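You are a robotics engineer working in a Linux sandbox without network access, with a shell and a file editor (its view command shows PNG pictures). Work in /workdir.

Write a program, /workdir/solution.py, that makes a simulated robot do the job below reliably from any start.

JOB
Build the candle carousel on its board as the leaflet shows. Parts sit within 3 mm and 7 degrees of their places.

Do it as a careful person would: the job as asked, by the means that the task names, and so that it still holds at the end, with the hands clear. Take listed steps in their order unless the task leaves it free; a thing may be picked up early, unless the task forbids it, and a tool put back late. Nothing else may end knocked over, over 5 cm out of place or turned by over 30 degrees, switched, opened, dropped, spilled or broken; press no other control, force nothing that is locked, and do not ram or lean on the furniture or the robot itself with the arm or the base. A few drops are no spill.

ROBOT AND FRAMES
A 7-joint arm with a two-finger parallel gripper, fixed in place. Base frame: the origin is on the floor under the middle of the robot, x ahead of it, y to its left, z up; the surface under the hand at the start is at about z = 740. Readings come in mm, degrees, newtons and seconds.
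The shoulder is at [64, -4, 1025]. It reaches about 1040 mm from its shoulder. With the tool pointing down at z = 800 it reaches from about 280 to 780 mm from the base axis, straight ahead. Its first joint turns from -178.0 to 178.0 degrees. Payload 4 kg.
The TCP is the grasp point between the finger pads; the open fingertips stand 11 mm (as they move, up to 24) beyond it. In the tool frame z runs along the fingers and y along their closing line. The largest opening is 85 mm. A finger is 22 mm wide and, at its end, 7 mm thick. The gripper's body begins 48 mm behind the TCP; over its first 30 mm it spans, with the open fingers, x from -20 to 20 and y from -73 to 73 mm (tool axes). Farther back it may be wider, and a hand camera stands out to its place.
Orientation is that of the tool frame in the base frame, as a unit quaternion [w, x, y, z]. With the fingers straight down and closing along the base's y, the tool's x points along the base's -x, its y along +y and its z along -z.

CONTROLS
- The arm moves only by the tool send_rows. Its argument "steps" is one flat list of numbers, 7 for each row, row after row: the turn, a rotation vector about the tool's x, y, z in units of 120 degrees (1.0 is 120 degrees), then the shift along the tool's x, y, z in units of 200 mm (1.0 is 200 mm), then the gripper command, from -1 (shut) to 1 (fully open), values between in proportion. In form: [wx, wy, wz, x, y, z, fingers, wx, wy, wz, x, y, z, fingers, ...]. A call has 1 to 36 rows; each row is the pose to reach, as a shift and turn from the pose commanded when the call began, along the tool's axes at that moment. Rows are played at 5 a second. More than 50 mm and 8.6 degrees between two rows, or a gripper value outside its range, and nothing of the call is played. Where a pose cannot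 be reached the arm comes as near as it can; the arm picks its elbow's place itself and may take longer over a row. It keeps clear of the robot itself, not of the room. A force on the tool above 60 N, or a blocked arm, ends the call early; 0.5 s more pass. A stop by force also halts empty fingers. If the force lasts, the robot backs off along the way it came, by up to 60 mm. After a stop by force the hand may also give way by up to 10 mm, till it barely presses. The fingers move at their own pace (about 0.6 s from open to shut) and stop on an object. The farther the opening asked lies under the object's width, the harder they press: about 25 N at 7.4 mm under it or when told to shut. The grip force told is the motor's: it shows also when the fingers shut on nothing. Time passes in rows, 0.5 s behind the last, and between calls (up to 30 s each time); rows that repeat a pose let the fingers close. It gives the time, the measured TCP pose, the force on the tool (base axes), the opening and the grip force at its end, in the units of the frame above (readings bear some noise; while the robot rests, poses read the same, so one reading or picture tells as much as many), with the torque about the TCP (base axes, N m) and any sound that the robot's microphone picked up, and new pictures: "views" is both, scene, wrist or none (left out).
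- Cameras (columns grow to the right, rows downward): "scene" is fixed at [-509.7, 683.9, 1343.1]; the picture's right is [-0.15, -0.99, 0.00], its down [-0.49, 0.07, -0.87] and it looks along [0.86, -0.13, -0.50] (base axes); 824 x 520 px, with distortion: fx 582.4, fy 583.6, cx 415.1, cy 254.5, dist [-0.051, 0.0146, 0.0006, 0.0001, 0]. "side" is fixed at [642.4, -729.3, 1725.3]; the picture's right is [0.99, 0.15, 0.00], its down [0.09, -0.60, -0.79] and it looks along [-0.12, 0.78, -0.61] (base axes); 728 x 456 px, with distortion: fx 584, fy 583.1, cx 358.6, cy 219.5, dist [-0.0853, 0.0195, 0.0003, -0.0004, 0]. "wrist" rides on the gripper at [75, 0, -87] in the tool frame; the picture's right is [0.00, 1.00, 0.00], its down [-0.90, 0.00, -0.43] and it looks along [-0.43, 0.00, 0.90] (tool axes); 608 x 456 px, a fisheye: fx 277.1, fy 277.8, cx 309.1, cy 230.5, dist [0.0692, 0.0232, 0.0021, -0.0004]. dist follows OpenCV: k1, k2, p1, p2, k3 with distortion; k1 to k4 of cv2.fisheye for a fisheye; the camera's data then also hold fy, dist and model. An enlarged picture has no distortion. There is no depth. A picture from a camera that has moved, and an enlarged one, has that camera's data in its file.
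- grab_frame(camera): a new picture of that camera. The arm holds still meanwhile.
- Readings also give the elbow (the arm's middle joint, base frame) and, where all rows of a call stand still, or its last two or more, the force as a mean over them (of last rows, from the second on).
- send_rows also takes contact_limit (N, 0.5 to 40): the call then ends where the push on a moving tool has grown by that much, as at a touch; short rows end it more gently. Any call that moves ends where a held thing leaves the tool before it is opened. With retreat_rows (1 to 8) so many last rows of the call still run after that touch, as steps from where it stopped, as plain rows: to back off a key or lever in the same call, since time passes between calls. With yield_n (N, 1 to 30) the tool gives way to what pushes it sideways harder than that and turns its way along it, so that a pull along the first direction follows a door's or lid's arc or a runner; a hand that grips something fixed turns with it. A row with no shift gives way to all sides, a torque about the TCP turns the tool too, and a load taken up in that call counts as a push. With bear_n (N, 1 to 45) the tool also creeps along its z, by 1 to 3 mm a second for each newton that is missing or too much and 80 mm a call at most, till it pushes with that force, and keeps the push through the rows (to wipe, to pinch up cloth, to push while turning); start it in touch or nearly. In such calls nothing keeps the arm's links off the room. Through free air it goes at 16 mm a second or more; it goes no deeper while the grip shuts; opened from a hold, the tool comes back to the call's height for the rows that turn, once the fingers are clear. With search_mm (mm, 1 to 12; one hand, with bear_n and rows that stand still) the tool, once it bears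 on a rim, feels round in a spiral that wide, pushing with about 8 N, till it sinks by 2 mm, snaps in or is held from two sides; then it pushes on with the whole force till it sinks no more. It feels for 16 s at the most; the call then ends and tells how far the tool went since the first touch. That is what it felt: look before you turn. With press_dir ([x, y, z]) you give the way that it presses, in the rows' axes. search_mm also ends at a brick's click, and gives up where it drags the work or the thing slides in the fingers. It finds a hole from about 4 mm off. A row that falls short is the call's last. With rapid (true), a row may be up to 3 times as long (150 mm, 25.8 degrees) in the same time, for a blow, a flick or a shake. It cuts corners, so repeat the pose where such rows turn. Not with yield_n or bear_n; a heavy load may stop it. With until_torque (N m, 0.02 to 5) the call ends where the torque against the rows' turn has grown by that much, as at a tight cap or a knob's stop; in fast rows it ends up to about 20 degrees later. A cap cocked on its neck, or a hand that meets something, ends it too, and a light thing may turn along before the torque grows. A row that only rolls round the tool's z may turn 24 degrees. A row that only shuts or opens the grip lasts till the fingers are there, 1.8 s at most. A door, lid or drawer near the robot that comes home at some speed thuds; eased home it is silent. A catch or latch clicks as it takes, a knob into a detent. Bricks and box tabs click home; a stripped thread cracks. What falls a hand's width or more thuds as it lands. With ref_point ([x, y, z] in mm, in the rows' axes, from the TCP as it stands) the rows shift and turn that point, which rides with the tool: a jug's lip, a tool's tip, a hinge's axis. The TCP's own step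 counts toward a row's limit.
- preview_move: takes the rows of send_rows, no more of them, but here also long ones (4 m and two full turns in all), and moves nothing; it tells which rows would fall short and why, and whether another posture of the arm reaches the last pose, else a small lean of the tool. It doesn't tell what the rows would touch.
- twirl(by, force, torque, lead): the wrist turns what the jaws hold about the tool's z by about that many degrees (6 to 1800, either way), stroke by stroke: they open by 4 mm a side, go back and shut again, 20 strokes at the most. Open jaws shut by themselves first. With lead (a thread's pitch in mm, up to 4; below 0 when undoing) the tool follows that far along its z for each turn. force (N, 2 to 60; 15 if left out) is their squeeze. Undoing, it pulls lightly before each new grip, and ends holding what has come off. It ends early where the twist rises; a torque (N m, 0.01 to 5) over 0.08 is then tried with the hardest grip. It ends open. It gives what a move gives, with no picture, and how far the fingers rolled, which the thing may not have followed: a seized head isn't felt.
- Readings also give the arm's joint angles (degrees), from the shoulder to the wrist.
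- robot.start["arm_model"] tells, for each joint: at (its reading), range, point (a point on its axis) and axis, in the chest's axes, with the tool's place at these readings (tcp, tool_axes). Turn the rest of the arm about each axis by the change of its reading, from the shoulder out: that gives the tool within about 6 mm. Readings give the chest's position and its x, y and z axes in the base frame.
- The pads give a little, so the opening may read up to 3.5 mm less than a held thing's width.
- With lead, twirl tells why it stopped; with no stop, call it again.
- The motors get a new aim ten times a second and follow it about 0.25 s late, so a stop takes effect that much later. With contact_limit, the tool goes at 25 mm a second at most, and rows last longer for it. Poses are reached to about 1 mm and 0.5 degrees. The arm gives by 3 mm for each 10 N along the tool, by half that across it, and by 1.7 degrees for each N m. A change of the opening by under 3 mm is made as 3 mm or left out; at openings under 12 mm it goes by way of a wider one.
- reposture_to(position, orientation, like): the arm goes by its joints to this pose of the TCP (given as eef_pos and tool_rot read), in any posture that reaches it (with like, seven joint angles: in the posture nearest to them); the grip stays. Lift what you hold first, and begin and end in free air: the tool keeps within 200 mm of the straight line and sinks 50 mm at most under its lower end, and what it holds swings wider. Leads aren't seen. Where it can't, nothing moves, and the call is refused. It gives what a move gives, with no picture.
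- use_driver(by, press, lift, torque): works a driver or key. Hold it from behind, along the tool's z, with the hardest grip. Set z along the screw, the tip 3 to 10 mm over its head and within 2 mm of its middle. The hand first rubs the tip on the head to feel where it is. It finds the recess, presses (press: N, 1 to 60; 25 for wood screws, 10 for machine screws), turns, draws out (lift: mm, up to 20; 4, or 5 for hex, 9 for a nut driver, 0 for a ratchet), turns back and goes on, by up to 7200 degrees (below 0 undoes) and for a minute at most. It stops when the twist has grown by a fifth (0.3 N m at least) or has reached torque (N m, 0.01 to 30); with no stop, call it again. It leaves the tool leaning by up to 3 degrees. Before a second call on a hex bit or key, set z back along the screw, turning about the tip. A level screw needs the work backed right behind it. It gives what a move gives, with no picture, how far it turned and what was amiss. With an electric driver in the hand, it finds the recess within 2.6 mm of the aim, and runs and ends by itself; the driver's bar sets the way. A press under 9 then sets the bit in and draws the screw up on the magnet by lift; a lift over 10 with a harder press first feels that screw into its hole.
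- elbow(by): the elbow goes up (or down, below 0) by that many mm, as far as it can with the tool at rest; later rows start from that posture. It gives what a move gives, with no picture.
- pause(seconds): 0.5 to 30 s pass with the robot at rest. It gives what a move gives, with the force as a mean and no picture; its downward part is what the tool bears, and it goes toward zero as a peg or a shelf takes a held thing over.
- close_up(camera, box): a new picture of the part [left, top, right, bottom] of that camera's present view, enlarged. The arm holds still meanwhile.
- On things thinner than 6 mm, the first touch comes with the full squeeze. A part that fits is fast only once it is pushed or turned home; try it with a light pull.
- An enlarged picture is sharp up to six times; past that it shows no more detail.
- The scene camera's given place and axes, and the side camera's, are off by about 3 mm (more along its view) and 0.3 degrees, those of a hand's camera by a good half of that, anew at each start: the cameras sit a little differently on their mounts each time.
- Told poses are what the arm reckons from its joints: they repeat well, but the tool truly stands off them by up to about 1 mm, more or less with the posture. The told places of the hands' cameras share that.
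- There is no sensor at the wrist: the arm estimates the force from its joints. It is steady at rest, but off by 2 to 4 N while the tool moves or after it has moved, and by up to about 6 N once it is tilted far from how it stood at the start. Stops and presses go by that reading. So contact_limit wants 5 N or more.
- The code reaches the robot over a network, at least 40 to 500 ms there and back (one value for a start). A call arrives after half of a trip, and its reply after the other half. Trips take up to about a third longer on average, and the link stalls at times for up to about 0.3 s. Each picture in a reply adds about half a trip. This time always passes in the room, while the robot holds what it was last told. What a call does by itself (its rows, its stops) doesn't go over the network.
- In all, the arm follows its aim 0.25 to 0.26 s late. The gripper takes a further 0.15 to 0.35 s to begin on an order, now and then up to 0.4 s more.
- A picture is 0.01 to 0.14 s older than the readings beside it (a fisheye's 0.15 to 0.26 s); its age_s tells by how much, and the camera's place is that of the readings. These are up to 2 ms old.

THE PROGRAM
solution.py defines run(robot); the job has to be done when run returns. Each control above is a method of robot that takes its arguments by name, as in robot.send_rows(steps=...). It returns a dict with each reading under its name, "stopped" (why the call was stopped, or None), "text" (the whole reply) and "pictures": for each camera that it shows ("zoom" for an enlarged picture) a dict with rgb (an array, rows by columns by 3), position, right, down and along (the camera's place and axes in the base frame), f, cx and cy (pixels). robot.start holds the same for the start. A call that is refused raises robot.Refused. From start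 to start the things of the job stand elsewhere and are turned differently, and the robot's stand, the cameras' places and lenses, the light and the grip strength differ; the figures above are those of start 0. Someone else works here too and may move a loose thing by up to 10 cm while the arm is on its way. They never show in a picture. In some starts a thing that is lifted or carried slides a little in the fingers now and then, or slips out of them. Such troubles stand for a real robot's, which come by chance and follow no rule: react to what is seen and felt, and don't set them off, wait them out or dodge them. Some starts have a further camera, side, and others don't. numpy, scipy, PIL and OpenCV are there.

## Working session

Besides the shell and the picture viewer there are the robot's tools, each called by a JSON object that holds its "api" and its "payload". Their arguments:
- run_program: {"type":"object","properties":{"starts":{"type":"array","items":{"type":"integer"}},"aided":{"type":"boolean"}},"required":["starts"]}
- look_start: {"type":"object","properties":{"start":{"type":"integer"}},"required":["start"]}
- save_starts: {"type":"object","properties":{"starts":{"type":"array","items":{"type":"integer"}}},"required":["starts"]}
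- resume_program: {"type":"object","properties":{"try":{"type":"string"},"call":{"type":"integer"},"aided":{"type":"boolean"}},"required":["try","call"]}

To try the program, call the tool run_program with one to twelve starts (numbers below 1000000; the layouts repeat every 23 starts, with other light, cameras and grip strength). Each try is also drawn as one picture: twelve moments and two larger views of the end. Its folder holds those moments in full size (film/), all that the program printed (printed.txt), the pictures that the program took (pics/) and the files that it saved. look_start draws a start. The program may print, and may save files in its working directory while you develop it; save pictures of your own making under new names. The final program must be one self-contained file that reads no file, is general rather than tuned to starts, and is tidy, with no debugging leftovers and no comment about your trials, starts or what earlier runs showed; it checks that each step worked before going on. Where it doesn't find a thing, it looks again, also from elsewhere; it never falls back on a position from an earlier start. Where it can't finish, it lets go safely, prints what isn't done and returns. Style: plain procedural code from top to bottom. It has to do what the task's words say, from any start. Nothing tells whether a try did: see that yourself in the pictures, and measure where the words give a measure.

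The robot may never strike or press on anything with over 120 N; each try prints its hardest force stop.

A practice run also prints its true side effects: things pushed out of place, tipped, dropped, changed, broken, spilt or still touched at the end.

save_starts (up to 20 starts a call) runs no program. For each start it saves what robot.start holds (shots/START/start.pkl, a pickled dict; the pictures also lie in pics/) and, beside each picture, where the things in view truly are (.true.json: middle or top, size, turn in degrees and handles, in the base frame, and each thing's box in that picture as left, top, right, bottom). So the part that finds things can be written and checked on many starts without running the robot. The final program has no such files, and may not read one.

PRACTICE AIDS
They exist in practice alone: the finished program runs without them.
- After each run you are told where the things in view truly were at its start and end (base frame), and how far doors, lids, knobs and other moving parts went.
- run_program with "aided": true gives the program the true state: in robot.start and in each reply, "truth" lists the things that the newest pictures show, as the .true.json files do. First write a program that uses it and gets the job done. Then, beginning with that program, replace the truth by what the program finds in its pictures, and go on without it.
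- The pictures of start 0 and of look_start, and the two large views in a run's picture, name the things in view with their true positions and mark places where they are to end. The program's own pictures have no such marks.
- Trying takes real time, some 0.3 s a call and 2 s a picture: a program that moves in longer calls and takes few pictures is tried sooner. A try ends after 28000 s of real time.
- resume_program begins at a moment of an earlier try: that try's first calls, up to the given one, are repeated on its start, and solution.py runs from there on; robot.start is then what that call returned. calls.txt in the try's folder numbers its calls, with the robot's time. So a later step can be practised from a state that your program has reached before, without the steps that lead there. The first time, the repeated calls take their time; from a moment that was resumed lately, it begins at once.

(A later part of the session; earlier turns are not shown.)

```bash
cd /workdir && cat src/a_math.py src/b_shape.py src/c_parts.py
```

```text
"""Builds the candle carousel: finds each part by fitting its shape to the hand camera's pictures,
plans a clear grip, measures the part in the fingers, sets it in by feel and checks the result."""
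import itertools

import cv2
import numpy as np
from scipy import ndimage
from scipy.spatial import ConvexHull, cKDTree
from scipy.spatial.transform import Rotation

cv2.setNumThreads(1)
UP = np.array([0.0, 0.0, 1.0])


# ---------------------------------------------------------------- poses (4 x 4, mm and degrees)

def unit(v):
    v = np.asarray(v, float)
    return v / (np.linalg.norm(v, axis=-1, keepdims=True) + 1e-12)


def pose(R=np.eye(3), p=(0, 0, 0)):
    T = np.eye(4)
    T[:3, :3], T[:3, 3] = R, p
    return T


def shift(x, y, z):
    return pose(p=(x, y, z))


def spin(vector):
    """Rotation matrix of a rotation vector in radians."""
    return cv2.Rodrigues(np.asarray(vector, float).reshape(3, 1))[0]


def turn(axis, degrees):
    return pose(spin(np.eye(3)["xyz".index(axis)] * np.radians(degrees)))


def rotvec(R):
    return Rotation.from_matrix(R).as_rotvec()


def inverse(T):
    return pose(T[:3, :3].T, -T[:3, :3].T @ T[:3, 3])


def apply(T, points):
    return np.asarray(points, float) @ T[:3, :3].T + T[:3, 3]


def moved(T, by):
    T = T.copy()
    T[..., :3, 3] += by
    return T


def angle(a, b):
    return np.degrees(np.arccos(np.clip(unit(a) @ unit(b), -1, 1)))


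def apart(A, B):
    """Distance and angle between two poses."""
    cosine = (np.trace(A[:3, :3].T @ B[:3, :3]) - 1) / 2
    return np.linalg.norm(A[:3, 3] - B[:3, 3]), np.degrees(np.arccos(np.clip(cosine, -1, 1)))


def between(A, B, share):
    R = A[:3, :3] @ spin(rotvec(A[:3, :3].T @ B[:3, :3]) * share)
    return pose(R, A[:3, 3] + (B[:3, 3] - A[:3, 3]) * share)


def swing(a, b):
    """The shortest rotation that takes direction a to direction b."""
    axis = np.cross(unit(a), unit(b))
    if np.linalg.norm(axis) < 1e-6:
        axis = np.cross(a, [0.6, 0.8, 0.013])
    return spin(unit(axis) * np.radians(angle(a, b)))


def heading(v):
    return np.degrees(np.arctan2(v[1], v[0]))


def wrap(degrees, period=360):
    return (degrees + period / 2) % period - period / 2


# ---------------------------------------------------------------- shapes made of convex solids

def circle(radius, z, x=0.0, y=0.0, count=None):
    count = count or (24 if radius < 8 else 48)
    a = np.arange(count) * 2 * np.pi / count
    radius = radius * 2 / (1 + np.cos(np.pi / count))
    return np.c_[x + radius * np.cos(a), y + radius * np.sin(a), np.full(count, float(z))]


def lathe(*profile):
    """Corner points of a turned convex piece, from its (radius, height) pairs."""
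    count = 24 if max(r for r, _ in profile) < 8 else 48
    return np.vstack([circle(r, z, count=count) for r, z in profile])


def block(x0, x1, y0, y1, z0, z1):
    return np.array([(x, y, z) for x in (x0, x1) for y in (y0, y1) for z in (z0, z1)], float)


def prism(outline, z0, z1):
    return np.array([(x, y, z) for x, y in outline for z in (z0, z1)], float)


def line_points(a, b, spacing):
    count = max(1, int(round(np.linalg.norm(b - a) / spacing)))
    return a + (b - a) * ((np.arange(count) + 0.5) / count)[:, None]


def face_points(corners, spacing):
    """Points spread over a triangle, in rows along its longest side."""
    k = np.argmax([np.linalg.norm(corners[i - 1] - corners[i - 2]) for i in range(3)])
    tip, a, b = corners[k], corners[k - 1], corners[k - 2]
    height = np.linalg.norm(np.cross(tip - a, unit(b - a)))
    rows = max(1, int(np.ceil(height / spacing)))
    return np.vstack([line_points(a + (tip - a) * s, b + (tip - b) * s, spacing)
                      for s in (np.arange(rows) + 0.3) / rows])


def thinned(points, cell):
    """Indices of one point for each occupied cell of a grid."""
    return np.unique(np.floor(points / cell + 0.37).astype(int), axis=0, return_index=True)[1]


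def make_shape(pieces, marks=(), spacing=1.5):
    """pieces: (paint, corner points) of convex solids. marks: (paint, outline, normal) of flat
    figures on them, such as holes. Gives the solids, their edges and points on the skin."""
    solids, edges, skin = [], [], []
    for index, (paint, points) in enumerate(pieces):
        hull = ConvexHull(points)
        normals = hull.equations[:, :3]
        planes = np.unique(hull.equations.round(4), axis=0)
        solids.append(dict(paint=paint, corners=points[hull.vertices], planes=planes))
        for i, corners in enumerate(hull.simplices):
            for p in face_points(points[corners], 2.0 * spacing / 1.5):
                skin.append([*p, *normals[i], paint, index])
            for k, j in enumerate(hull.neighbors[i]):
                if j > i and normals[i] @ normals[j] < 0.99995:
                    a, b = points[np.delete(corners, k)]
                    along = line_points(a, b, spacing)
                    length = np.linalg.norm(b - a) / len(along)
                    edges += [[*p, *unit(b - a), *normals[i], *normals[j], paint, index, length] for p in along]
    for paint, outline, normal in marks:
        for a, b in zip(outline, np.roll(outline, -1, axis=0)):
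            out = unit(np.cross(b - a, normal))
            out *= np.sign(out @ (a - outline.mean(0)))
            along = line_points(a, b, spacing * 0.6)
            length = 1.5 * np.linalg.norm(b - a) / len(along)
            edges += [[*p, *unit(b - a), *normal, *out, paint, -1, length] for p in along]
    skin, edges = np.array(skin), np.array(edges)
    small_rings = (np.abs(edges[:, 5]) < 0.3) & (edges[:, 13] >= 0) & (np.hypot(edges[:, 0], edges[:, 1]) < 4.3)
    edges[small_rings, 14] *= 8 / np.hypot(edges[small_rings, 0], edges[small_rings, 1]).clip(1.3)
    bare = np.ones(len(skin), bool)
    for index, s in enumerate(solids):
        bare &= (skin[:, 7] == index) | (depth_outside(s, skin[:, :3] + 0.2 * skin[:, 3:6]) > 0)
    skin = skin[bare]
    skin = skin[thinned(skin[:, :3], 2.0 * spacing / 1.5)]
    corners = np.vstack([s["corners"] for s in solids])
    middle = (corners.min(0) + corners.max(0)) / 2
    return dict(solids=solids, edges=edges, skin=skin, corners=corners, middle=middle,
                radius=np.linalg.norm(corners - middle, axis=1).max(),
                cloud=np.vstack([skin[:, :3], corners[thinned(corners, 1.5)]]))


def depth_outside(solid, points):
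    return (points @ solid["planes"][:, :3].T + solid["planes"][:, 3]).max(1)


def ray_entry(solid, eye, rays):
    """Share of each ray from the eye at which it enters the solid; infinite where it misses."""
    planes = solid["planes"]
    rate = rays @ planes[:, :3].T
    with np.errstate(divide="ignore", invalid="ignore"):
        share = -(planes[:, :3] @ eye + planes[:, 3]) / rate
    enter = np.where(rate < 0, share, -np.inf).max(1)
    leave = np.where(rate > 0, share, np.inf).min(1)
    return np.where((enter < leave) & (leave > 0), enter, np.inf)


def outline_points(shape, eye, most):
    """Edge points seen from the eye (shape's frame): rows of place, outward direction, paint and
    a flag that tells whether more of the same paint lies behind them."""
    e = shape["edges"]
    sight = eye - e[:, :3]
    first = np.einsum("ij,ij->i", sight, e[:, 6:9])
    second = np.einsum("ij,ij->i", sight, e[:, 9:12])
    mark = e[:, 13] < 0
    steep = np.where(e[:, 12] == RED, 0.1, 0.45) * np.linalg.norm(eye - shape["middle"])
    e = e[np.where(mark, first > steep, first * second < 0)]
    if not len(e):
        return np.zeros((0, 8))
    run = np.cumsum(e[:, 14])
    e = e[np.unique(np.searchsorted(run, np.linspace(0, run[-1], 2 * most, endpoint=False)))]
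    mark = e[:, 13] < 0
    sight = eye - e[:, :3]
    out = unit(np.cross(e[:, 3:6], sight))
    side = np.where(mark[:, None], e[:, 9:12], e[:, 6:9] + e[:, 9:12])
    out *= np.sign(np.einsum("ij,ij->i", out, side))[:, None]
    rays = 0.25 * out * ~mark[:, None] - sight
    slack = np.where(mark, 5.0, 0.3) / np.linalg.norm(sight, axis=1)
    hidden, inner = np.zeros(len(e), bool), np.zeros(len(e), bool)
    for index, s in enumerate(shape["solids"]):
        share = np.where(e[:, 13] == index, np.inf, ray_entry(s, eye, rays))
        hidden |= share < 1 - slack
        inner |= np.isfinite(share) & (e[:, 12] == s["paint"]) & ~mark
    rows = np.c_[e[:, :3], out, e[:, 12], inner][~hidden]
    return rows[np.linspace(0, len(rows) - 1, most).astype(int)] if len(rows) > most else rows


# ---------------------------------------------------------------- the kit and the hand

RED, GREEN, WOOD, BROWN, TEAL, BLUE, METAL, WHITE, HOLE = range(9)
PAINTS = np.array([  # hue from, to, fading over; least saturation; least chroma
    [-6, 7, 4, 0.45, 0.08], [100, 162, 12, 0.30, 0.05], [31, 53, 5, 0.15, 0.22], [9, 26, 6, 0.13, 0.06],
    [170, 197, 8, 0.18, 0.08], [203, 222, 6, 0.12, 0.05]] + 3 * [[0, 0, 1, 1, 1]], np.float32)
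BOARD = (380.0, 164.0)
BOARD_TOP, TABLE_TOP = -18.0, -30.0
RACKS = [(150, 320, 101, 131, 4), (150, 320, 19, 45, -6), (278, 328, -97, -47, -2), (-372, -105, 24, 46, -2),
         (95, 104, -13, 13, -8), (-104, -95, -13, 13, -8), (-13, 13, 95, 104, -8), (-13, 13, -104, -95, -8)]
X_AXIS, Y_AXIS = np.eye(3)[:2]
S = {}


def hole(radius, z, x=0.0, y=0.0, side=1):
    return HOLE, circle(radius, z, x, y), side * UP


def tip_reach(width):
    """How far the fingertips stand beyond the TCP at this opening."""
    return np.sqrt(57.15 ** 2 - (width / 2 - 4.9) ** 2) - 32.5


def hand_boxes(width):
    """Boxes (x, y, z ranges) round the half of the hand on the tool's +y; the camera comes last."""
    h, t = width / 2, tip_reach(width)
    return np.array([
        (-11, 11, h, h + 7, t - 38, t), (-7.5, 7.5, h, h + 13.5, t - 38, t - 5),
        (-15, 15, h, h + 17, t - 58, t - 37), (-15, 15, h + 10, h + 32, t - 62, t - 43),
        (-20, 20, h, 52 + 0.27 * width, -50, t - 50), (-20, 20, 0, 62 + 0.15 * width, -100, -48),
        (-39, 39, 0, 43, -170, -98), (-48, 48, 0, 48, -350, -170), (-55, -29, 0, 18, -121, -82),
        (35, 79, 0, 46, -168, -134), (38, 98, 0, 18, -125, -82)], float)


def resting_turns(kind):
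    """Rotations in which the part lies steady on a flat top."""
    corners = kind["shape"]["corners"] - kind["weight"]
    found = [UP] if kind["name"] == "tree" else []
    for up in -unit(np.unique(ConvexHull(corners).equations[:, :3].round(4), axis=0)):
        near = circle(0.1, 1, count=24) @ swing(UP, up).T
        if kind["round"]:
            up = np.array([np.hypot(up[0], up[1]), 0, up[2]])
            near = np.array([turn("y", a)[:3, :3] @ up for a in (-5, 5)])
        heights = -(unit(np.vstack([up, near])) @ corners.T).min(1)
        if heights.argmin() == 0 and all(angle(up, twin[:3, :3] @ other) > 12 for other in found for twin in kind["twins"]):
            found.append(up)
    return [pose(swing(up, UP)) for up in found]


def patch(width, axis, x=(0, 0), y=(0, 0), z=(0, 0), cost=0.0):
    """A place to grip: the points where the pads touch, seen along the closing axis."""
    points = np.stack(np.meshgrid(*[np.linspace(a, b, int(b - a) + 1) for a, b in (x, y, z)]), -1)
    return dict(width=width, axis=axis, points=points.reshape(-1, 3), cost=cost)


def describe(name, paint, pieces, marks=(), twins=1, weight=(0, 0, 0), **more):
    """twins: in how many turns about its z the part looks the same; 0 for any."""
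    kind = dict(name=name, paint=paint, shape=make_shape(pieces, marks), round=twins not in (1, 2), count=twins,
                twins=[turn("z", 360 * k / max(twins, 1)) for k in range(max(twins, 1))],
                weight=np.array(weight, float), outlines={}, turns={}, **more)
    cloud = kind["shape"]["cloud"]
    kind["cloud"] = cloud[thinned(cloud, 3.0)]
    if name == "beam":
        kind["twins"] += [T @ shift(0, 0, 11) @ turn("x", 180) for T in kind["twins"]]
    kind["rests"] = resting_turns(kind) if "holds" in more else [np.eye(4)]
    S["kinds"][name] = kind
    return kind


def describe_kit():
    """Shapes of the parts. number: how many the kit has. sink: how deep a part goes into its seat.
    ups: which way is up in the part as it commonly lies. squeeze: how far the fingers may shut on
    a soft part. The base's origin is the middle of its top."""
    S["kinds"] = {}
    corner = 94.8 / np.cos(np.pi / 8)
    octagon = [(corner * np.cos(a), corner * np.sin(a)) for a in np.radians(22.5 + 45 * np.arange(8))]
    describe("base", BROWN, [(BROWN, prism(octagon, -18, 0))],
             [hole(8.35, -1), hole(5.2, -1, 66), hole(5.2, -1, -66)]
             + [(METAL, circle(19.6, -1, x, y), UP) for x in (-50, 50) for y in (-50, 50)], 2, ups=[UP])
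    describe("racks", TEAL, [(TEAL, block(*r[:4], BOARD_TOP, r[4])) for r in RACKS])

    slot = np.array([(16, -2.55, 14.2), (26, -2.55, 14.2), (26, 2.55, 14.2), (16, 2.55, 14.2)])
    describe("hub", RED, [(RED, lathe((29.7, 0), (29.7, 16))), (RED, lathe((9, 16), (9, 35.5), (3.2, 39))),
                          (RED, lathe((3.2, 39), (5.7, 45), (0.8, 52)))],
             [(HOLE, apply(turn("z", a), slot), UP) for a in range(0, 360, 60)], 6, (0, 0, 10),
             holds=[patch(18, Y_AXIS, z=(19, 35.5)), patch(59.4, Y_AXIS, z=(1, 15), cost=1.5)],
             number=1, sink=26, ups=[UP])
    describe("post", RED, [(WOOD, lathe((4.2, 0), (5, 1), (5, 13))), (RED, lathe((8.9, 13), (8.9, 21.5), (7.2, 25))),
                           (RED, lathe((7.2, 25), (7.9, 30), (7.9, 111), (7.2, 116))),
                           (RED, lathe((7.2, 116), (8.9, 119.5), (8.9, 128))),
                           (WOOD, lathe((4, 128), (4, 140.8), (3.2, 142)))], twins=0, weight=(0, 0, 70),
             holds=[patch(17.8, Y_AXIS, z=(119.5, 128)), patch(15.8, Y_AXIS, z=(80, 102), cost=0.3)],
             number=2, sink=13, ups=[X_AXIS])
    skin = describe("tealight", RED, [(METAL, lathe((18.9, 0), (18.9, 18)))], [(RED, circle(18.2, 17.9), UP)],
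                    0, (0, 0, 9), holds=[patch(37.8, Y_AXIS, z=(0, 18))], number=4, sink=6, ups=[UP],
                    squeeze=2.5)["shape"]["skin"]
    skin[skin[:, 5] > 0.9, 6] = RED
    describe("tree", GREEN, [(WOOD, lathe((2.2, 0), (3, 0.8), (3, 8))), (WOOD, lathe((7, 8), (7, 16))),
                             (GREEN, lathe((13.35, 16), (13.35, 21.2), (7.5, 33.7))),
                             (GREEN, lathe((11.3, 33.7), (11.3, 39.3), (5.2, 51.4))),
                             (GREEN, lathe((8.8, 51.4), (8.8, 58.1), (0.7, 74)))], twins=0, weight=(0, 0, 34),
             holds=[patch(22.6, Y_AXIS, z=(33.7, 39.3)), patch(26.7, Y_AXIS, z=(16, 21.2), cost=0.3)],
             number=3, sink=8, ups=[UP, X_AXIS])
    describe("turntable", WHITE, [(WOOD, lathe((7, 0), (8, 1), (8, 14.6))), (WHITE, lathe((45.7, 14.6), (45.7, 25))),
                                  (WHITE, lathe((10, 25), (10, 47)))],
             [hole(3.2, 24.1, *(turn("z", a)[:2, 0] * 30.8)) for a in (0, 120, 240)]
             + [hole(3.1, 45.2), (WHITE, circle(45.7, 25), UP)], 3, (0, 0, 20),
             holds=[patch(20, Y_AXIS, z=(28, 46)), patch(16, Y_AXIS, z=(1, 12), cost=1.5),
                    patch(10.4, UP, x=(30, 44), y=(-7, 7), z=(19.8, 19.8), cost=2.5)],
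             number=1, sink=10, ups=[UP])
    outline = [(a * x, b * y) for a in (1, -1) for b in (1, -1) for x, y in ((81.7, 6), (75.7, 12))]
    describe("beam", BROWN, [(BROWN, prism(outline, 0, 11))],
             [hole(r, 5.5 + side * z, x, side=side) for side in (1, -1)
              for r, z, x in ((4.5, 4, 66), (4.5, 4, -66), (3.35, 4.5, 0))], 2, (0, 0, 5.5),
             holds=[patch(24, Y_AXIS, x=(x - 9, x + 9), z=(1, 10), cost=abs(x) / 40) for x in (0, -20, 20, -40, 40)]
             + [patch(11, UP, x=(-9, 9), y=(-11, 11), z=(5.5, 5.5), cost=1.5)], number=1, sink=14, ups=[UP])
    describe("spindle", WOOD, [(WOOD, lathe((1.25, 0), (2.75, 3), (2.75, 120))),
                               (WOOD, lathe((5, 120), (7.5, 124), (7.5, 138))),
                               (WOOD, lathe((7.5, 138), (19, 144), (19, 148))),
                               (WOOD, lathe((4, 148), (4, 172.5), (3.1, 174)))], twins=0, weight=(0, 0, 95),
             holds=[patch(8, Y_AXIS, z=(153, 172))]
             + [patch(5.5, Y_AXIS, z=(z - 10, z + 10), cost=(130 - z) / 60) for z in (100, 75, 50, 25)],
             number=1, sink=109, ups=[X_AXIS])
    half = [(22, 5.55), (89.5, 19.8), (93, 19.3), (96.7, 16.4), (100.5, 8.1), (102.2, 0)]
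    blade = apply(shift(0, 0, 5.9) @ turn("x", 30), prism(half + [(x, -y) for x, y in half[:-1]], -0.9, 0.9))
    peg = np.vstack([block(-4.5, 4.5, -2.3, 2.3, -13, 0), block(-3.8, 3.8, -1.6, 1.6, -14, -13)])
    describe("vane", WOOD, [(WOOD, block(-5, 28, -4.9, 4.9, 0, 12)), (WOOD, peg), (WOOD, blade)], weight=(38, 0, 5),
             holds=[patch(9.8, Y_AXIS, x=(-1, 17), z=(1, 11)), patch(12, UP, x=(10, 27), y=(-4, 4), z=(6, 6), cost=0.5)],
             number=6, sink=14, ups=[(0.1, -0.97, 0.2), (-0.13, -0.64, 0.76), (0, 0.52, 0.85)])
```

```bash
cd /workdir && cat src/d_vision.py
```

```text
# ---------------------------------------------------------------- pictures

def make_view(picture, tool, opening):
    R = Rotation.from_matrix(np.array([picture["right"], picture["down"], picture["along"]]).T).as_matrix()
    rgb = np.ascontiguousarray(picture["rgb"])
    view = dict(told=pose(R, picture["position"]), tool=tool, opening=opening, levels=[rgb], maps={},
                f=np.array([picture["f"], picture.get("fy") or picture["f"]], float),
                centre=np.array([picture["cx"], picture["cy"]], float), size=np.array(rgb.shape[1::-1]),
                bend=picture["dist"] if picture.get("model") == "fisheye" else None)
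    for _ in range(3):
        view["levels"].append(cv2.pyrDown(view["levels"][-1]))
    return view


def camera(view):
    return view["told"] @ S["mount"]


def project(view, points):
    Y = apply(inverse(camera(view)), points)
    if view["bend"] is None:
        return Y[..., :2] / np.maximum(Y[..., 2:], 1.0) * view["f"] + view["centre"]
    r = np.hypot(Y[..., 0], Y[..., 1]) + 1e-9
    a = np.minimum(np.arctan2(r, Y[..., 2]), 1.5)
    k1, k2, k3, k4 = view["bend"]
    b = a * a
    return Y[..., :2] * (a * (1 + b * (k1 + b * (k2 + b * (k3 + b * k4)))) / r)[..., None] * view["f"] + view["centre"]


def sight_lines(view, pixels):
    p = (np.asarray(pixels, float) - view["centre"]) / view["f"]
    if view["bend"] is None:
        return unit(np.c_[p, np.ones(len(p))]) @ camera(view)[:3, :3].T
    grid = np.linspace(0, 1.5, 300)
    r = np.linalg.norm(p, axis=1)
    a = np.interp(r, grid * np.polyval([*view["bend"][::-1], 1], grid * grid), grid)
    return np.c_[unit(p) * np.sin(a)[:, None], np.cos(a)] @ camera(view)[:3, :3].T


def on_level(view, pixels, z):
    eye, rays = camera(view)[:3, 3], sight_lines(view, pixels)
    return eye + rays * ((z - eye[2]) / np.minimum(rays[:, 2], -0.05))[:, None]


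def in_frame(view, pixels, margin=4):
    inside = ((pixels > margin) & (pixels < view["size"] - 1 - margin)).all(-1)
    if view["bend"] is not None:
        inside &= np.linalg.norm(pixels - view["centre"], axis=-1) < 315
    return inside


def behind_hand(view, points):
    if view["tool"] is None:
        return np.zeros(len(points), bool)
    boxes = hand_boxes(view["opening"])[:6] + [-1, 1, -1, 1, -1, 1]
    boxes = np.vstack([boxes, boxes * [1, 1, -1, -1, 1, 1]])
    back = inverse(view["tool"])
    eye = apply(back, camera(view)[:3, 3])
    rays = (apply(back, points) - eye)[:, None] + 1e-9
    a, b = (boxes[:, ::2] - eye) / rays, (boxes[:, 1::2] - eye) / rays
    enter, leave = np.minimum(a, b).max(2), np.maximum(a, b).min(2)
    return ((enter < leave) & (enter > 0) & (enter < 1)).any(1)


def behind_things(view, points, things):
    hidden = np.zeros(len(points), bool)
    for thing in things:
        shape, back = thing["kind"]["shape"], inverse(thing["T"])
        eye = apply(back, camera(view)[:3, 3])
        rays = apply(back, points) - eye
        near = np.linalg.norm(np.cross(unit(rays), shape["middle"] - eye), axis=1) < shape["radius"]
        for solid in shape["solids"] if near.any() else []:
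            hidden[near] |= ray_entry(solid, eye, rays[near]) < 1 - 2.0 / np.linalg.norm(rays[near], axis=1)
    return hidden


def in_sight(view, points, things=()):
    return in_frame(view, project(view, points)) & ~behind_hand(view, points) & ~behind_things(view, points, things)


def likeness(rgb, paint):
    """From 0 to 1, how well colours (rows x columns x 3) pass for a paint, or for one paint a row."""
    hsv = cv2.cvtColor(rgb.astype(np.float32) / S["grey"], cv2.COLOR_RGB2HSV)
    hue, saturation, value = wrap(hsv[..., 0] - 120) + 120, hsv[..., 1], hsv[..., 2]
    paint = np.reshape(paint, (-1, 1))
    low, high, fade, least, chroma = np.moveaxis(PAINTS[paint], -1, 0)
    like = (np.clip(np.minimum(hue - low, high - hue) / fade + 1, 0, 1)
            * np.clip((saturation / least - 0.6) / 0.4, 0, 1) * np.clip((saturation * value / chroma - 0.6) / 0.4, 0, 1))
    like = np.where(paint == METAL, np.clip((0.35 - saturation) / 0.15, 0, 1), like)
    return np.where(paint == WHITE, np.clip((value * (1 - 1.5 * saturation) - 0.75) / 0.65, 0, 1), like)


def darkness(rgb):
    """1 where colours are too dark to tell their paint, 0 where they are not."""
    return np.clip((34 - rgb.max(-1)) / 14, 0, 1)


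def paint_map(view, paint):
    if paint not in view["maps"]:
        like = likeness(cv2.GaussianBlur(view["levels"][0], (0, 0), 0.7), paint)
        view["maps"][paint] = cv2.GaussianBlur((255 * like).astype(np.uint8), (0, 0), 1.0)
    return view["maps"][paint]


def read_map(view, paint, pixels):
    p = np.clip(np.rint(pixels).astype(int), 0, view["size"] - 1)
    return paint_map(view, paint)[p[..., 1], p[..., 0]] / np.float32(255)


# ---------------------------------------------------------------- fitting a shape to pictures

def seen_outline(kind, T, view, things, most):
    rows = outline_points(kind["shape"], apply(inverse(T), camera(view)[:3, 3]), most)
    return rows[in_sight(view, apply(T, rows[:, :3]), things)] if len(rows) else rows


def find_edges(view, T, rows, reach):
    """Looks for the edge that belongs to each outline point, up to reach (mm) either side of it.
    Gives the points, their outward directions, the edges' offsets in mm, a trust and mm per pixel."""
    X, N = apply(T, rows[:, :3]), rows[:, 3:6] @ T[:3, :3].T
    u = project(view, X)
    n = project(view, X + 0.02 * N) - u
    size = 0.02 / np.linalg.norm(n, axis=1)
    n = unit(n)
    span = max(reach / np.median(size), 2.5)
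    level = int(np.clip(np.log2(span / 5), 0, 3))
    count = int(min(np.ceil(2 * span / 2 ** level), 40))
    t = 0.5 * np.arange(-count - 6, count + 7)
    rgb = np.zeros((len(u), len(t), 3), np.float32)
    for aside in (-1.2, 0, 1.2):
        P = ((u / 2 ** level + aside * n[:, ::-1] * [1, -1])[:, None] + n[:, None] * t[:, None]).astype(np.float32)
        rgb += cv2.remap(view["levels"][level], P[..., 0], P[..., 1], cv2.INTER_LINEAR, borderMode=cv2.BORDER_REPLICATE)
    rgb /= 3
    paint, inner = rows[:, 6].astype(int)[:, None], rows[:, 7:8]
    step = (rgb[:, 8:-4] - rgb[:, 4:-8]) / np.sqrt(rgb[:, 6:-6].mean(2, keepdims=True) + 40)
    rise = step.mean(2)
    strength = np.sqrt(rise ** 2 + 3 * step.var(2))
    like = ndimage.uniform_filter1d(likeness(rgb, paint), 3, axis=1)
    inside, outside = np.maximum(like, 0.7 * darkness(rgb))[:, 1:-11], like[:, 11:-1]
    fitting = np.maximum(0.1 + 0.9 * inside, 0.25 * (paint == BROWN)) * (1 - 0.75 * outside * (1 - inner))
    fitting = np.where(paint == WHITE, np.where(inside > outside + 0.03, 1.0, 0.35), fitting)
    fitting = np.where(paint == METAL, 0.15, fitting)
    fitting = np.where(paint == HOLE, np.where(rise > 0, 0.8, 0.1), fitting)
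    peak = (strength >= np.roll(strength, 1, 1)) & (strength >= np.roll(strength, -1, 1))
    peak[:, [0, -1]] = False
    t = t[6:-6]
    worth = peak * fitting * strength / (strength + 1.0)
    k = (worth * np.exp(-0.7 * (t / t[-1]) ** 2)).argmax(1).clip(1, len(t) - 2)
    i = np.arange(len(u))
    a, b, c = strength[i, k - 1], strength[i, k], strength[i, k + 1]
    offset = (t[k] + 0.5 * np.clip(0.5 * (a - c) / (a - 2 * b + c - 1e-9), -1, 1)) * 2 ** level * size
    return X, N, offset, worth[i, k] * in_frame(view, u), size


def solve_step(J, offsets, trust, scale, stiffness, pull):
    """Robust least squares: J x = offsets, with x drawn toward pull."""
    x = np.zeros(J.shape[1])
    for soft in (2.0, 1.4, 1.0, 1.0, 1.0):
        weight = trust / (1 + ((offsets - J @ x) / (soft * scale)) ** 2) ** 2
        x = np.linalg.solve(J.T @ (J * weight[:, None]) + np.diag(stiffness), J.T @ (weight * offsets) + stiffness * pull)
    return x


def nudged(T, pivot, x):
    return shift(*(pivot + x[:3])) @ pose(spin(np.radians(x[3:6]))) @ shift(*-pivot) @ T


def fit(kind, T, views, things=(), reach=5.0, give=(6, 6, 6, 10, 10, 10), play=0.4, most=160, about=None):
    """Moves a pose until the part's outline lies on the edges in the views. give: how far the
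    pose is free to move (mm, and degrees about the part's middle or the given point); play: how far
    each view's own place may be off. Gives the pose and the share of the outline that was found."""
    first, middle = T, kind["shape"]["middle"] if about is None else apply(inverse(T), about)
    stiffness = 1 / np.r_[give, np.full(3 * len(views), play), 0.1] ** 2
    drift, share = np.zeros((len(views), 3)), 0.0
    finest = min(np.linalg.norm(camera(v)[:3, 3] - apply(T, middle)) / v["f"][0] for v in views)
    last = min(reach, max(3 * finest, 0.6))
    for turn_number, r in enumerate(np.geomspace(reach, last, 6).tolist() + [last]):
        if turn_number % 2 == 0:
            outlines = [seen_outline(kind, T, v, things, most) for v in views]
        if sum(map(len, outlines)) < 12:
            return T, 0.0
        pivot, terms = apply(T, middle), []
        for k, (view, rows) in enumerate(zip(views, outlines)):
            if len(rows):
                X, N, offset, trust, size = find_edges(view, moved(T, drift[k]), rows, r)
                J = np.zeros((len(X), len(stiffness)))
                J[:, :3], J[:, 3:6], J[:, 6 + 3 * k:9 + 3 * k] = N, np.radians(np.cross(X - pivot, N)), N
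                J[:, -1] = rows[:, 6] != HOLE
                terms.append((J, offset, trust, size, rows[:, 6], rows[:, 7], np.full(len(X), 400 / len(X))))
        J, offset, trust, size, paint, inner, cap = map(np.concatenate, zip(*terms))
        scale = np.maximum(0.35 * r, np.hypot(size, 0.15))
        pull = np.r_[apply(first, middle) - pivot, np.degrees(rotvec(first[:3, :3] @ T[:3, :3].T)), -drift.ravel(), 0]
        x = solve_step(J, offset, trust * (1 - 0.5 * inner) * np.minimum(scale ** -2, cap), scale, stiffness, pull)
        T, drift = nudged(T, pivot, x), drift + x[6:-1].reshape(-1, 3)
        found = (np.abs(offset - J @ x) < np.hypot(1.2 * size, 0.25)) * np.clip(trust / 0.3, 0, 1)
        counts = np.where(paint == METAL, 0.1, 1 - inner)
        share = found @ counts / (counts.sum() + 4)
    return T, share


def filled(kind, T, views, things=(), unseen=1.0):
    """The share of the part's own paint that shows where it should; unseen where the views don't tell."""
    skin = kind["shape"]["skin"]
    skin = skin[skin[:, 6] == kind["paint"]]
    skin = skin[::len(skin) // 150 + 1]
    X, total, area = apply(T, skin[:, :3]), 3.0 * unseen, 3.0
    for view in views:
        facing = np.einsum("ij,ij->i", skin[:, 3:6] @ T[:3, :3].T, unit(camera(view)[:3, 3] - X))
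        facing = facing * (facing > 0.3) * in_sight(view, X, things)
        pixels = np.clip(project(view, X).round().astype(int), 0, view["size"] - 1)
        rgb = view["levels"][0][pixels[None, :, 1], pixels[None, :, 0]].astype(np.float32)
        facing = facing * (1 - 0.85 * darkness(rgb)[0])
        if kind["paint"] == WHITE and view["bend"] is None:
            rgb = rgb * np.clip(255 / np.percentile(view["levels"][3].min(2) + 1.0, 97), 1, 1.6)
        total += facing @ np.minimum(1.4 * likeness(rgb, kind["paint"])[0], 1)
        area += facing.sum()
    return total / area


def turned_to_marks(kind, T, views, things=(), angles=None):
    """The turn about its own axis, of all or of the given angles, at which a part's holes lie on the darkest spots."""
    edges = kind["shape"]["edges"]
    rims = edges[(edges[:, 12] == HOLE) & (edges[:, 6:9] @ T[2, :3] > 0.5)]
    if not len(rims):
        return T
    inside, outside = rims[:, :3] - 1.5 * rims[:, 9:12], rims[:, :3] + 2.5 * rims[:, 9:12]
    if angles is None:
        angles = np.arange(-180 / kind["count"], 180 / kind["count"], 3 if kind["round"] else 45)
    turns, scores = [T @ turn("z", a) for a in angles], -np.abs(angles) / 100
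    for view in views:
        light = np.log(view["levels"][0].max(2) + 20.0)
        points = np.array([[apply(A, ring) for ring in (inside, outside)] for A in turns])
        seen = in_sight(view, points.reshape(-1, 3), things).reshape(len(turns), 2, -1).all(1)
        p = np.clip(project(view, points).round().astype(int), 0, view["size"] - 1)
        values = light[p[..., 1], p[..., 0]]
        scores += (np.clip(values[:, 1] - values[:, 0], -0.6, 0.6) * seen).sum(1)
    return turns[scores.argmax()]


# ---------------------------------------------------------------- searching pictures for parts

def template(kind, eye):
    """Outline points in the part's own paint and their outward directions, roughly as seen from eye."""
    key = tuple(np.rint(unit(eye - kind["shape"]["middle"]) * 4).astype(int))
    if key not in kind["outlines"]:
        rows = outline_points(kind["shape"], kind["shape"]["middle"] + 280 * unit(np.add(key, 0.01)), 120)
        rows = rows[(rows[:, 6] == kind["paint"]) & (rows[:, 7] == 0)]
        if len(rows) < 12:
            rows = np.c_[np.tile(kind["shape"]["middle"], (12, 1)), np.zeros((12, 5))]
        kind["outlines"][key] = rows[np.linspace(0, len(rows), 48, endpoint=False).astype(int), :6]
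    return kind["outlines"][key]


def either_side(view, kind, poses, rows):
    """Pixels just inside and just outside the outline, for many poses at once."""
    X = rows[..., :3] @ poses[:, :3, :3].transpose(0, 2, 1) + poses[:, None, :3, 3]
    u = project(view, X)
    n = unit(project(view, X + rows[..., 3:6] @ poses[:, :3, :3].transpose(0, 2, 1)) - u)
    return u - 2.2 * n, u + 3.0 * n


def contrast(kind, inside, outside):
    gain = 5 if kind["paint"] == WHITE else 1.5
    return np.clip(gain * (inside - outside), -0.3, 1) * np.minimum(2 * inside, 1) * 0.75 + 0.25 * inside


def search_turns(kind, any_way):
    """Ways in which a loose part commonly lies, or may lie at all, about a point in its paint,
    with that point's height over the support."""
    shape = kind["shape"]
    skin = shape["skin"][shape["skin"][:, 6] == kind["paint"], :3]
    anchor = np.array([60, 0, 6]) if kind["name"] == "vane" else skin.mean(0)
    turns, heights = [], []
    for rest in kind["rests"]:
        if not any_way and min(angle(rest[2, :3], up) for up in kind["ups"]) > 15:
            continue
        span = np.linalg.norm(apply(rest, shape["corners"] - anchor)[:, :2], axis=1).max()
        if kind["round"] and abs(rest[2, 2]) > 0.99:
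            leans = [(0, 0)] + [(a, yaw) for a in (18, 36) for yaw in range(0, 360, 40) if shape["radius"] < 55]
            ways = [turn("z", yaw) @ turn("y", a) @ rest for a, yaw in leans]
        else:
            whole = {"base": 45, "beam": 180}.get(kind["name"], 360)
            ways = [turn("z", yaw) @ rest for yaw in np.arange(0, whole, min(230 / span, 20))]
        turns += [T @ shift(*-anchor) for T in ways]
        heights += [-apply(rest, shape["corners"] - anchor)[:, 2].min()] * len(ways)
    return np.array(turns), np.array(heights)


def sightings(kind, view, allowed, level, any_way):
    """Rough poses, each with a score, of what looks like the part in one view.
    allowed tells which points of the plane z = level are to be searched."""
    if any_way not in kind["turns"]:
        kind["turns"][any_way] = search_turns(kind, any_way)
    turns, heights = kind["turns"][any_way]
    like, eye = paint_map(view, kind["paint"]), camera(view)[:3, 3]
    flat = np.pad(like, 400).ravel()
    spacing = 4 if kind["paint"] == WHITE else 3
    pixels = np.argwhere(like[::spacing, ::spacing] > 130)[:, ::-1] * spacing
    points = on_level(view, pixels, level + 10)
    pixels = pixels[allowed(points) & in_sight(view, points)] if len(pixels) else pixels
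    tiles = pixels // 36 @ [1, 100]
    found = []
    for tile in np.unique(tiles):
        seeds = pixels[tiles == tile]
        if len(seeds) < 3:
            continue
        middle = seeds.mean(0, keepdims=True)
        poses = turns.copy()
        poses[:, :3, 3] += on_level(view, middle, level + heights)
        eyes = np.einsum("kji,kj->ki", poses[:, :3, :3], eye - poses[:, :3, 3])
        rows = np.array([template(kind, e) for e in eyes])
        inside, outside = (np.rint(np.clip(p - middle, -399, 399)).astype(np.int32) @ np.int32([1, like.shape[1] + 800])
                           for p in either_side(view, kind, poses, rows))
        at = ((seeds + 400) @ [1, like.shape[1] + 800]).astype(np.int32)
        rough = flat[at[:, None, None] + inside[:, ::4]].sum(2, np.int16)
        rough -= flat[at[:, None, None] + outside[:, ::4]].sum(2, np.int16) // 2
        i, k = np.unravel_index(np.argsort(-rough, axis=None)[:500], rough.shape)
        scores = contrast(kind, flat[at[i, None] + inside[k]] / 255, flat[at[i, None] + outside[k]] / 255).mean(1)
        for best in np.argsort(-scores)[:40:4]:
            if scores[best] > 0.4:
                place = on_level(view, seeds[i[best], None], level + heights[k[best]])[0]
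                found.append((scores[best], moved(turns[k[best]], place), view))
    return found


def settle(kind, T, views, things, along):
    """Random search near a rough pose for the best contrast in all views; along is the line of
    sight on which it was found."""
    chance = np.random.default_rng(1)
    middle, best = kind["shape"]["middle"], 0.0
    for spread in (1.0, 0.6, 0.35):
        poses = np.repeat(T[None], 200, 0)
        pivot = apply(T, middle)
        R = Rotation.from_rotvec(chance.normal(size=(200, 3)) * spread * [0.16, 0.16, 0.05]).as_matrix()
        by = (chance.normal(size=(200, 3)) * 1.5 + chance.normal(size=(200, 1)) * 10 * along) * spread
        R[:20] = np.eye(3)
        by[:20] = np.linspace(-27, 30, 20)[:, None] * along * spread
        poses[:, :3, :3] = R @ T[:3, :3]
        poses[:, :3, 3] = pivot + by - poses[:, :3, :3] @ middle
        total, count = np.zeros(200), 8
        for view in views:
            rows = template(kind, apply(inverse(T), camera(view)[:3, 3]))
            rows = rows[in_sight(view, apply(T, rows[:, :3]), things)]
            inside, outside = (read_map(view, kind["paint"], p) for p in either_side(view, kind, poses, rows))
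            total, count = total + contrast(kind, inside, outside).sum(1), count + len(rows)
        T, best = poses[total.argmax()], total.max() / count
    return T, best


def middle_of(thing):
    return apply(thing["T"], thing["kind"]["shape"]["middle"])


def gap(kind, A, B):
    """How far the part's body lies apart in two poses, whichever way round a round part is."""
    shape = kind["shape"]
    if kind["round"]:
        ends = shape["middle"] + np.outer([-1, 1], UP) * shape["radius"] * 0.8
        return np.linalg.norm(apply(A, ends) - apply(B, ends), axis=1).max()
    corners = shape["corners"][::4]
    return min(np.linalg.norm(apply(A, corners) - apply(B @ twin, corners), axis=1).max() for twin in kind["twins"])


def doubles(thing, other, views):
    """Whether a part lies in another one, or shows in the very same place in all the views."""
    skin, shape = thing["kind"]["shape"]["skin"], other["kind"]["shape"]
    X = apply(thing["T"], skin[::len(skin) // 100 + 1, :3])
    points = apply(inverse(other["T"]), X)
    if np.linalg.norm(points - shape["middle"], axis=1).min() > shape["radius"] + 30:
        return False
    if np.mean(np.min([depth_outside(s, points) for s in shape["solids"]], axis=0) < 2.0) > 0.35:
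        return True
    return thing["kind"]["paint"] == other["kind"]["paint"] and all(
        behind_things(v, X + 60 * unit(X - camera(v)[:3, 3]), [other]).mean() > 0.7 for v in views)


def best_views(views, point, count=3):
    near = [v for v in views if in_sight(v, point[None])[0] and unit(camera(v)[:3, 3] - point)[2] > 0.55]
    return sorted(near, key=lambda v: np.linalg.norm(camera(v)[:3, 3] - point))[:count]


def judged(kind, T, views, things, reach=5.0):
    """A part fitted from a rough pose, with its score."""
    T, share = fit(kind, T, views, things, reach, most=90)
    if kind["count"] > 2 and share > 0.3:
        T = turned_to_marks(kind, T, views, things)
    return dict(kind=kind, T=T, score=share * min(filled(kind, T, views, things) / 0.8, 1), seat=None)


def detect(kind, views, things, allowed, level, guesses=(), any_way=False):
    """All that passes for the part in the views and is none of the known things, best first."""
    rough = []
    for view in views:
        def its_own(points, view=view):
            distances = [np.linalg.norm(points - camera(v)[:3, 3], axis=1) + 999 * ~in_sight(v, points) for v in views]
            mine = np.linalg.norm(points - camera(view)[:3, 3], axis=1)
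            unknown = ~behind_things(view, points - 30 * unit(camera(view)[:3, 3] - points),
                                     [t for t in things if t["kind"]["paint"] == kind["paint"]])
            return allowed(points) & unknown & (mine < 1.08 * np.min(distances, axis=0))
        rough += sightings(kind, view, its_own, level, any_way)
    rough = [(2.0, T, None) for T in guesses] + sorted(rough, key=lambda r: -r[0])
    tried, found = [], []
    for score, T, view in rough:
        middle = apply(T, kind["shape"]["middle"])
        near = best_views(views, middle)
        crowd = [t for t in found if np.linalg.norm(middle_of(t) - middle) < 25]
        if (not near or len(tried) > 70 + len(guesses) or len(crowd) > 3 or any(t["score"] > 0.85 for t in crowd)
                or any(gap(kind, T, other) < 9 for other in tried)):
            continue
        tried.append(T)
        if view is not None:
            T, score = settle(kind, T, near, things, unit(camera(view)[:3, 3] - middle))
        if score > 0.42:
            found.append(judged(kind, T, near, things))
        log("   try", kind["name"], middle.round(), round(score, 2), round(found[-1]["score"], 2) if score > 0.42 else "")  # DBG
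    kept = []
    for thing in sorted(found, key=lambda t: -t["score"]):
        near = best_views(views, middle_of(thing))
        if thing["score"] > 0.4 and not any(doubles(thing, other, near) for other in kept + list(things)):
            kept.append(thing)
    return kept


def calibrate(base, views):
    """Fits the base's pose and the hand camera's true place on its mount together, from views of
    the base with the hand turned in different ways. Gives the share of the outline that fits."""
    stiffness = 1 / np.r_[9, 9, 9, 0.05, 0.05, 3, 1.5, 1.5, 1.5, 0.2, 0.2, 0.2, np.full(3 * len(views), 0.35)] ** 2
    drift = np.zeros((len(views), 3))
    for reach in (7, 5, 4, 3, 2, 1.4, 1, 0.8, 0.8):
        T, terms = base["T"], []
        for k, view in enumerate(views):
            X, N, offset, trust, size = find_edges(view, moved(T, drift[k]), seen_outline(base["kind"], T, view, (), 400), reach)
            sideways = N @ camera(view)[:3, :3]
            J = np.zeros((len(X), len(stiffness)))
            J[:, :3], J[:, 3:6], J[:, 12 + 3 * k:15 + 3 * k] = N, np.radians(np.cross(X - T[:3, 3], N)), N
            J[:, 6:9], J[:, 9:12] = -sideways, -np.radians(np.cross(apply(inverse(camera(view)), X), sideways))
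            terms.append((J, offset, trust, size))
        J, offset, trust, size = map(np.concatenate, zip(*terms))
        scale = np.maximum(0.35 * reach, np.hypot(size, 0.15))
        pull = -np.r_[0, 0, 0, np.degrees(rotvec(swing(UP, T[:3, 2])))[:2], 0, S["mount"][:3, 3],
                      np.degrees(rotvec(S["mount"][:3, :3])), drift.ravel()]
        x = solve_step(J, offset, 0.3 * trust / scale ** 2, scale, stiffness, pull)
        base["T"], drift = nudged(T, T[:3, 3], x), drift + x[12:].reshape(-1, 3)
        S["mount"] = S["mount"] @ pose(spin(np.radians(x[9:12])), x[6:9])
    return np.mean(np.abs(offset - J @ x) < 0.5)
```

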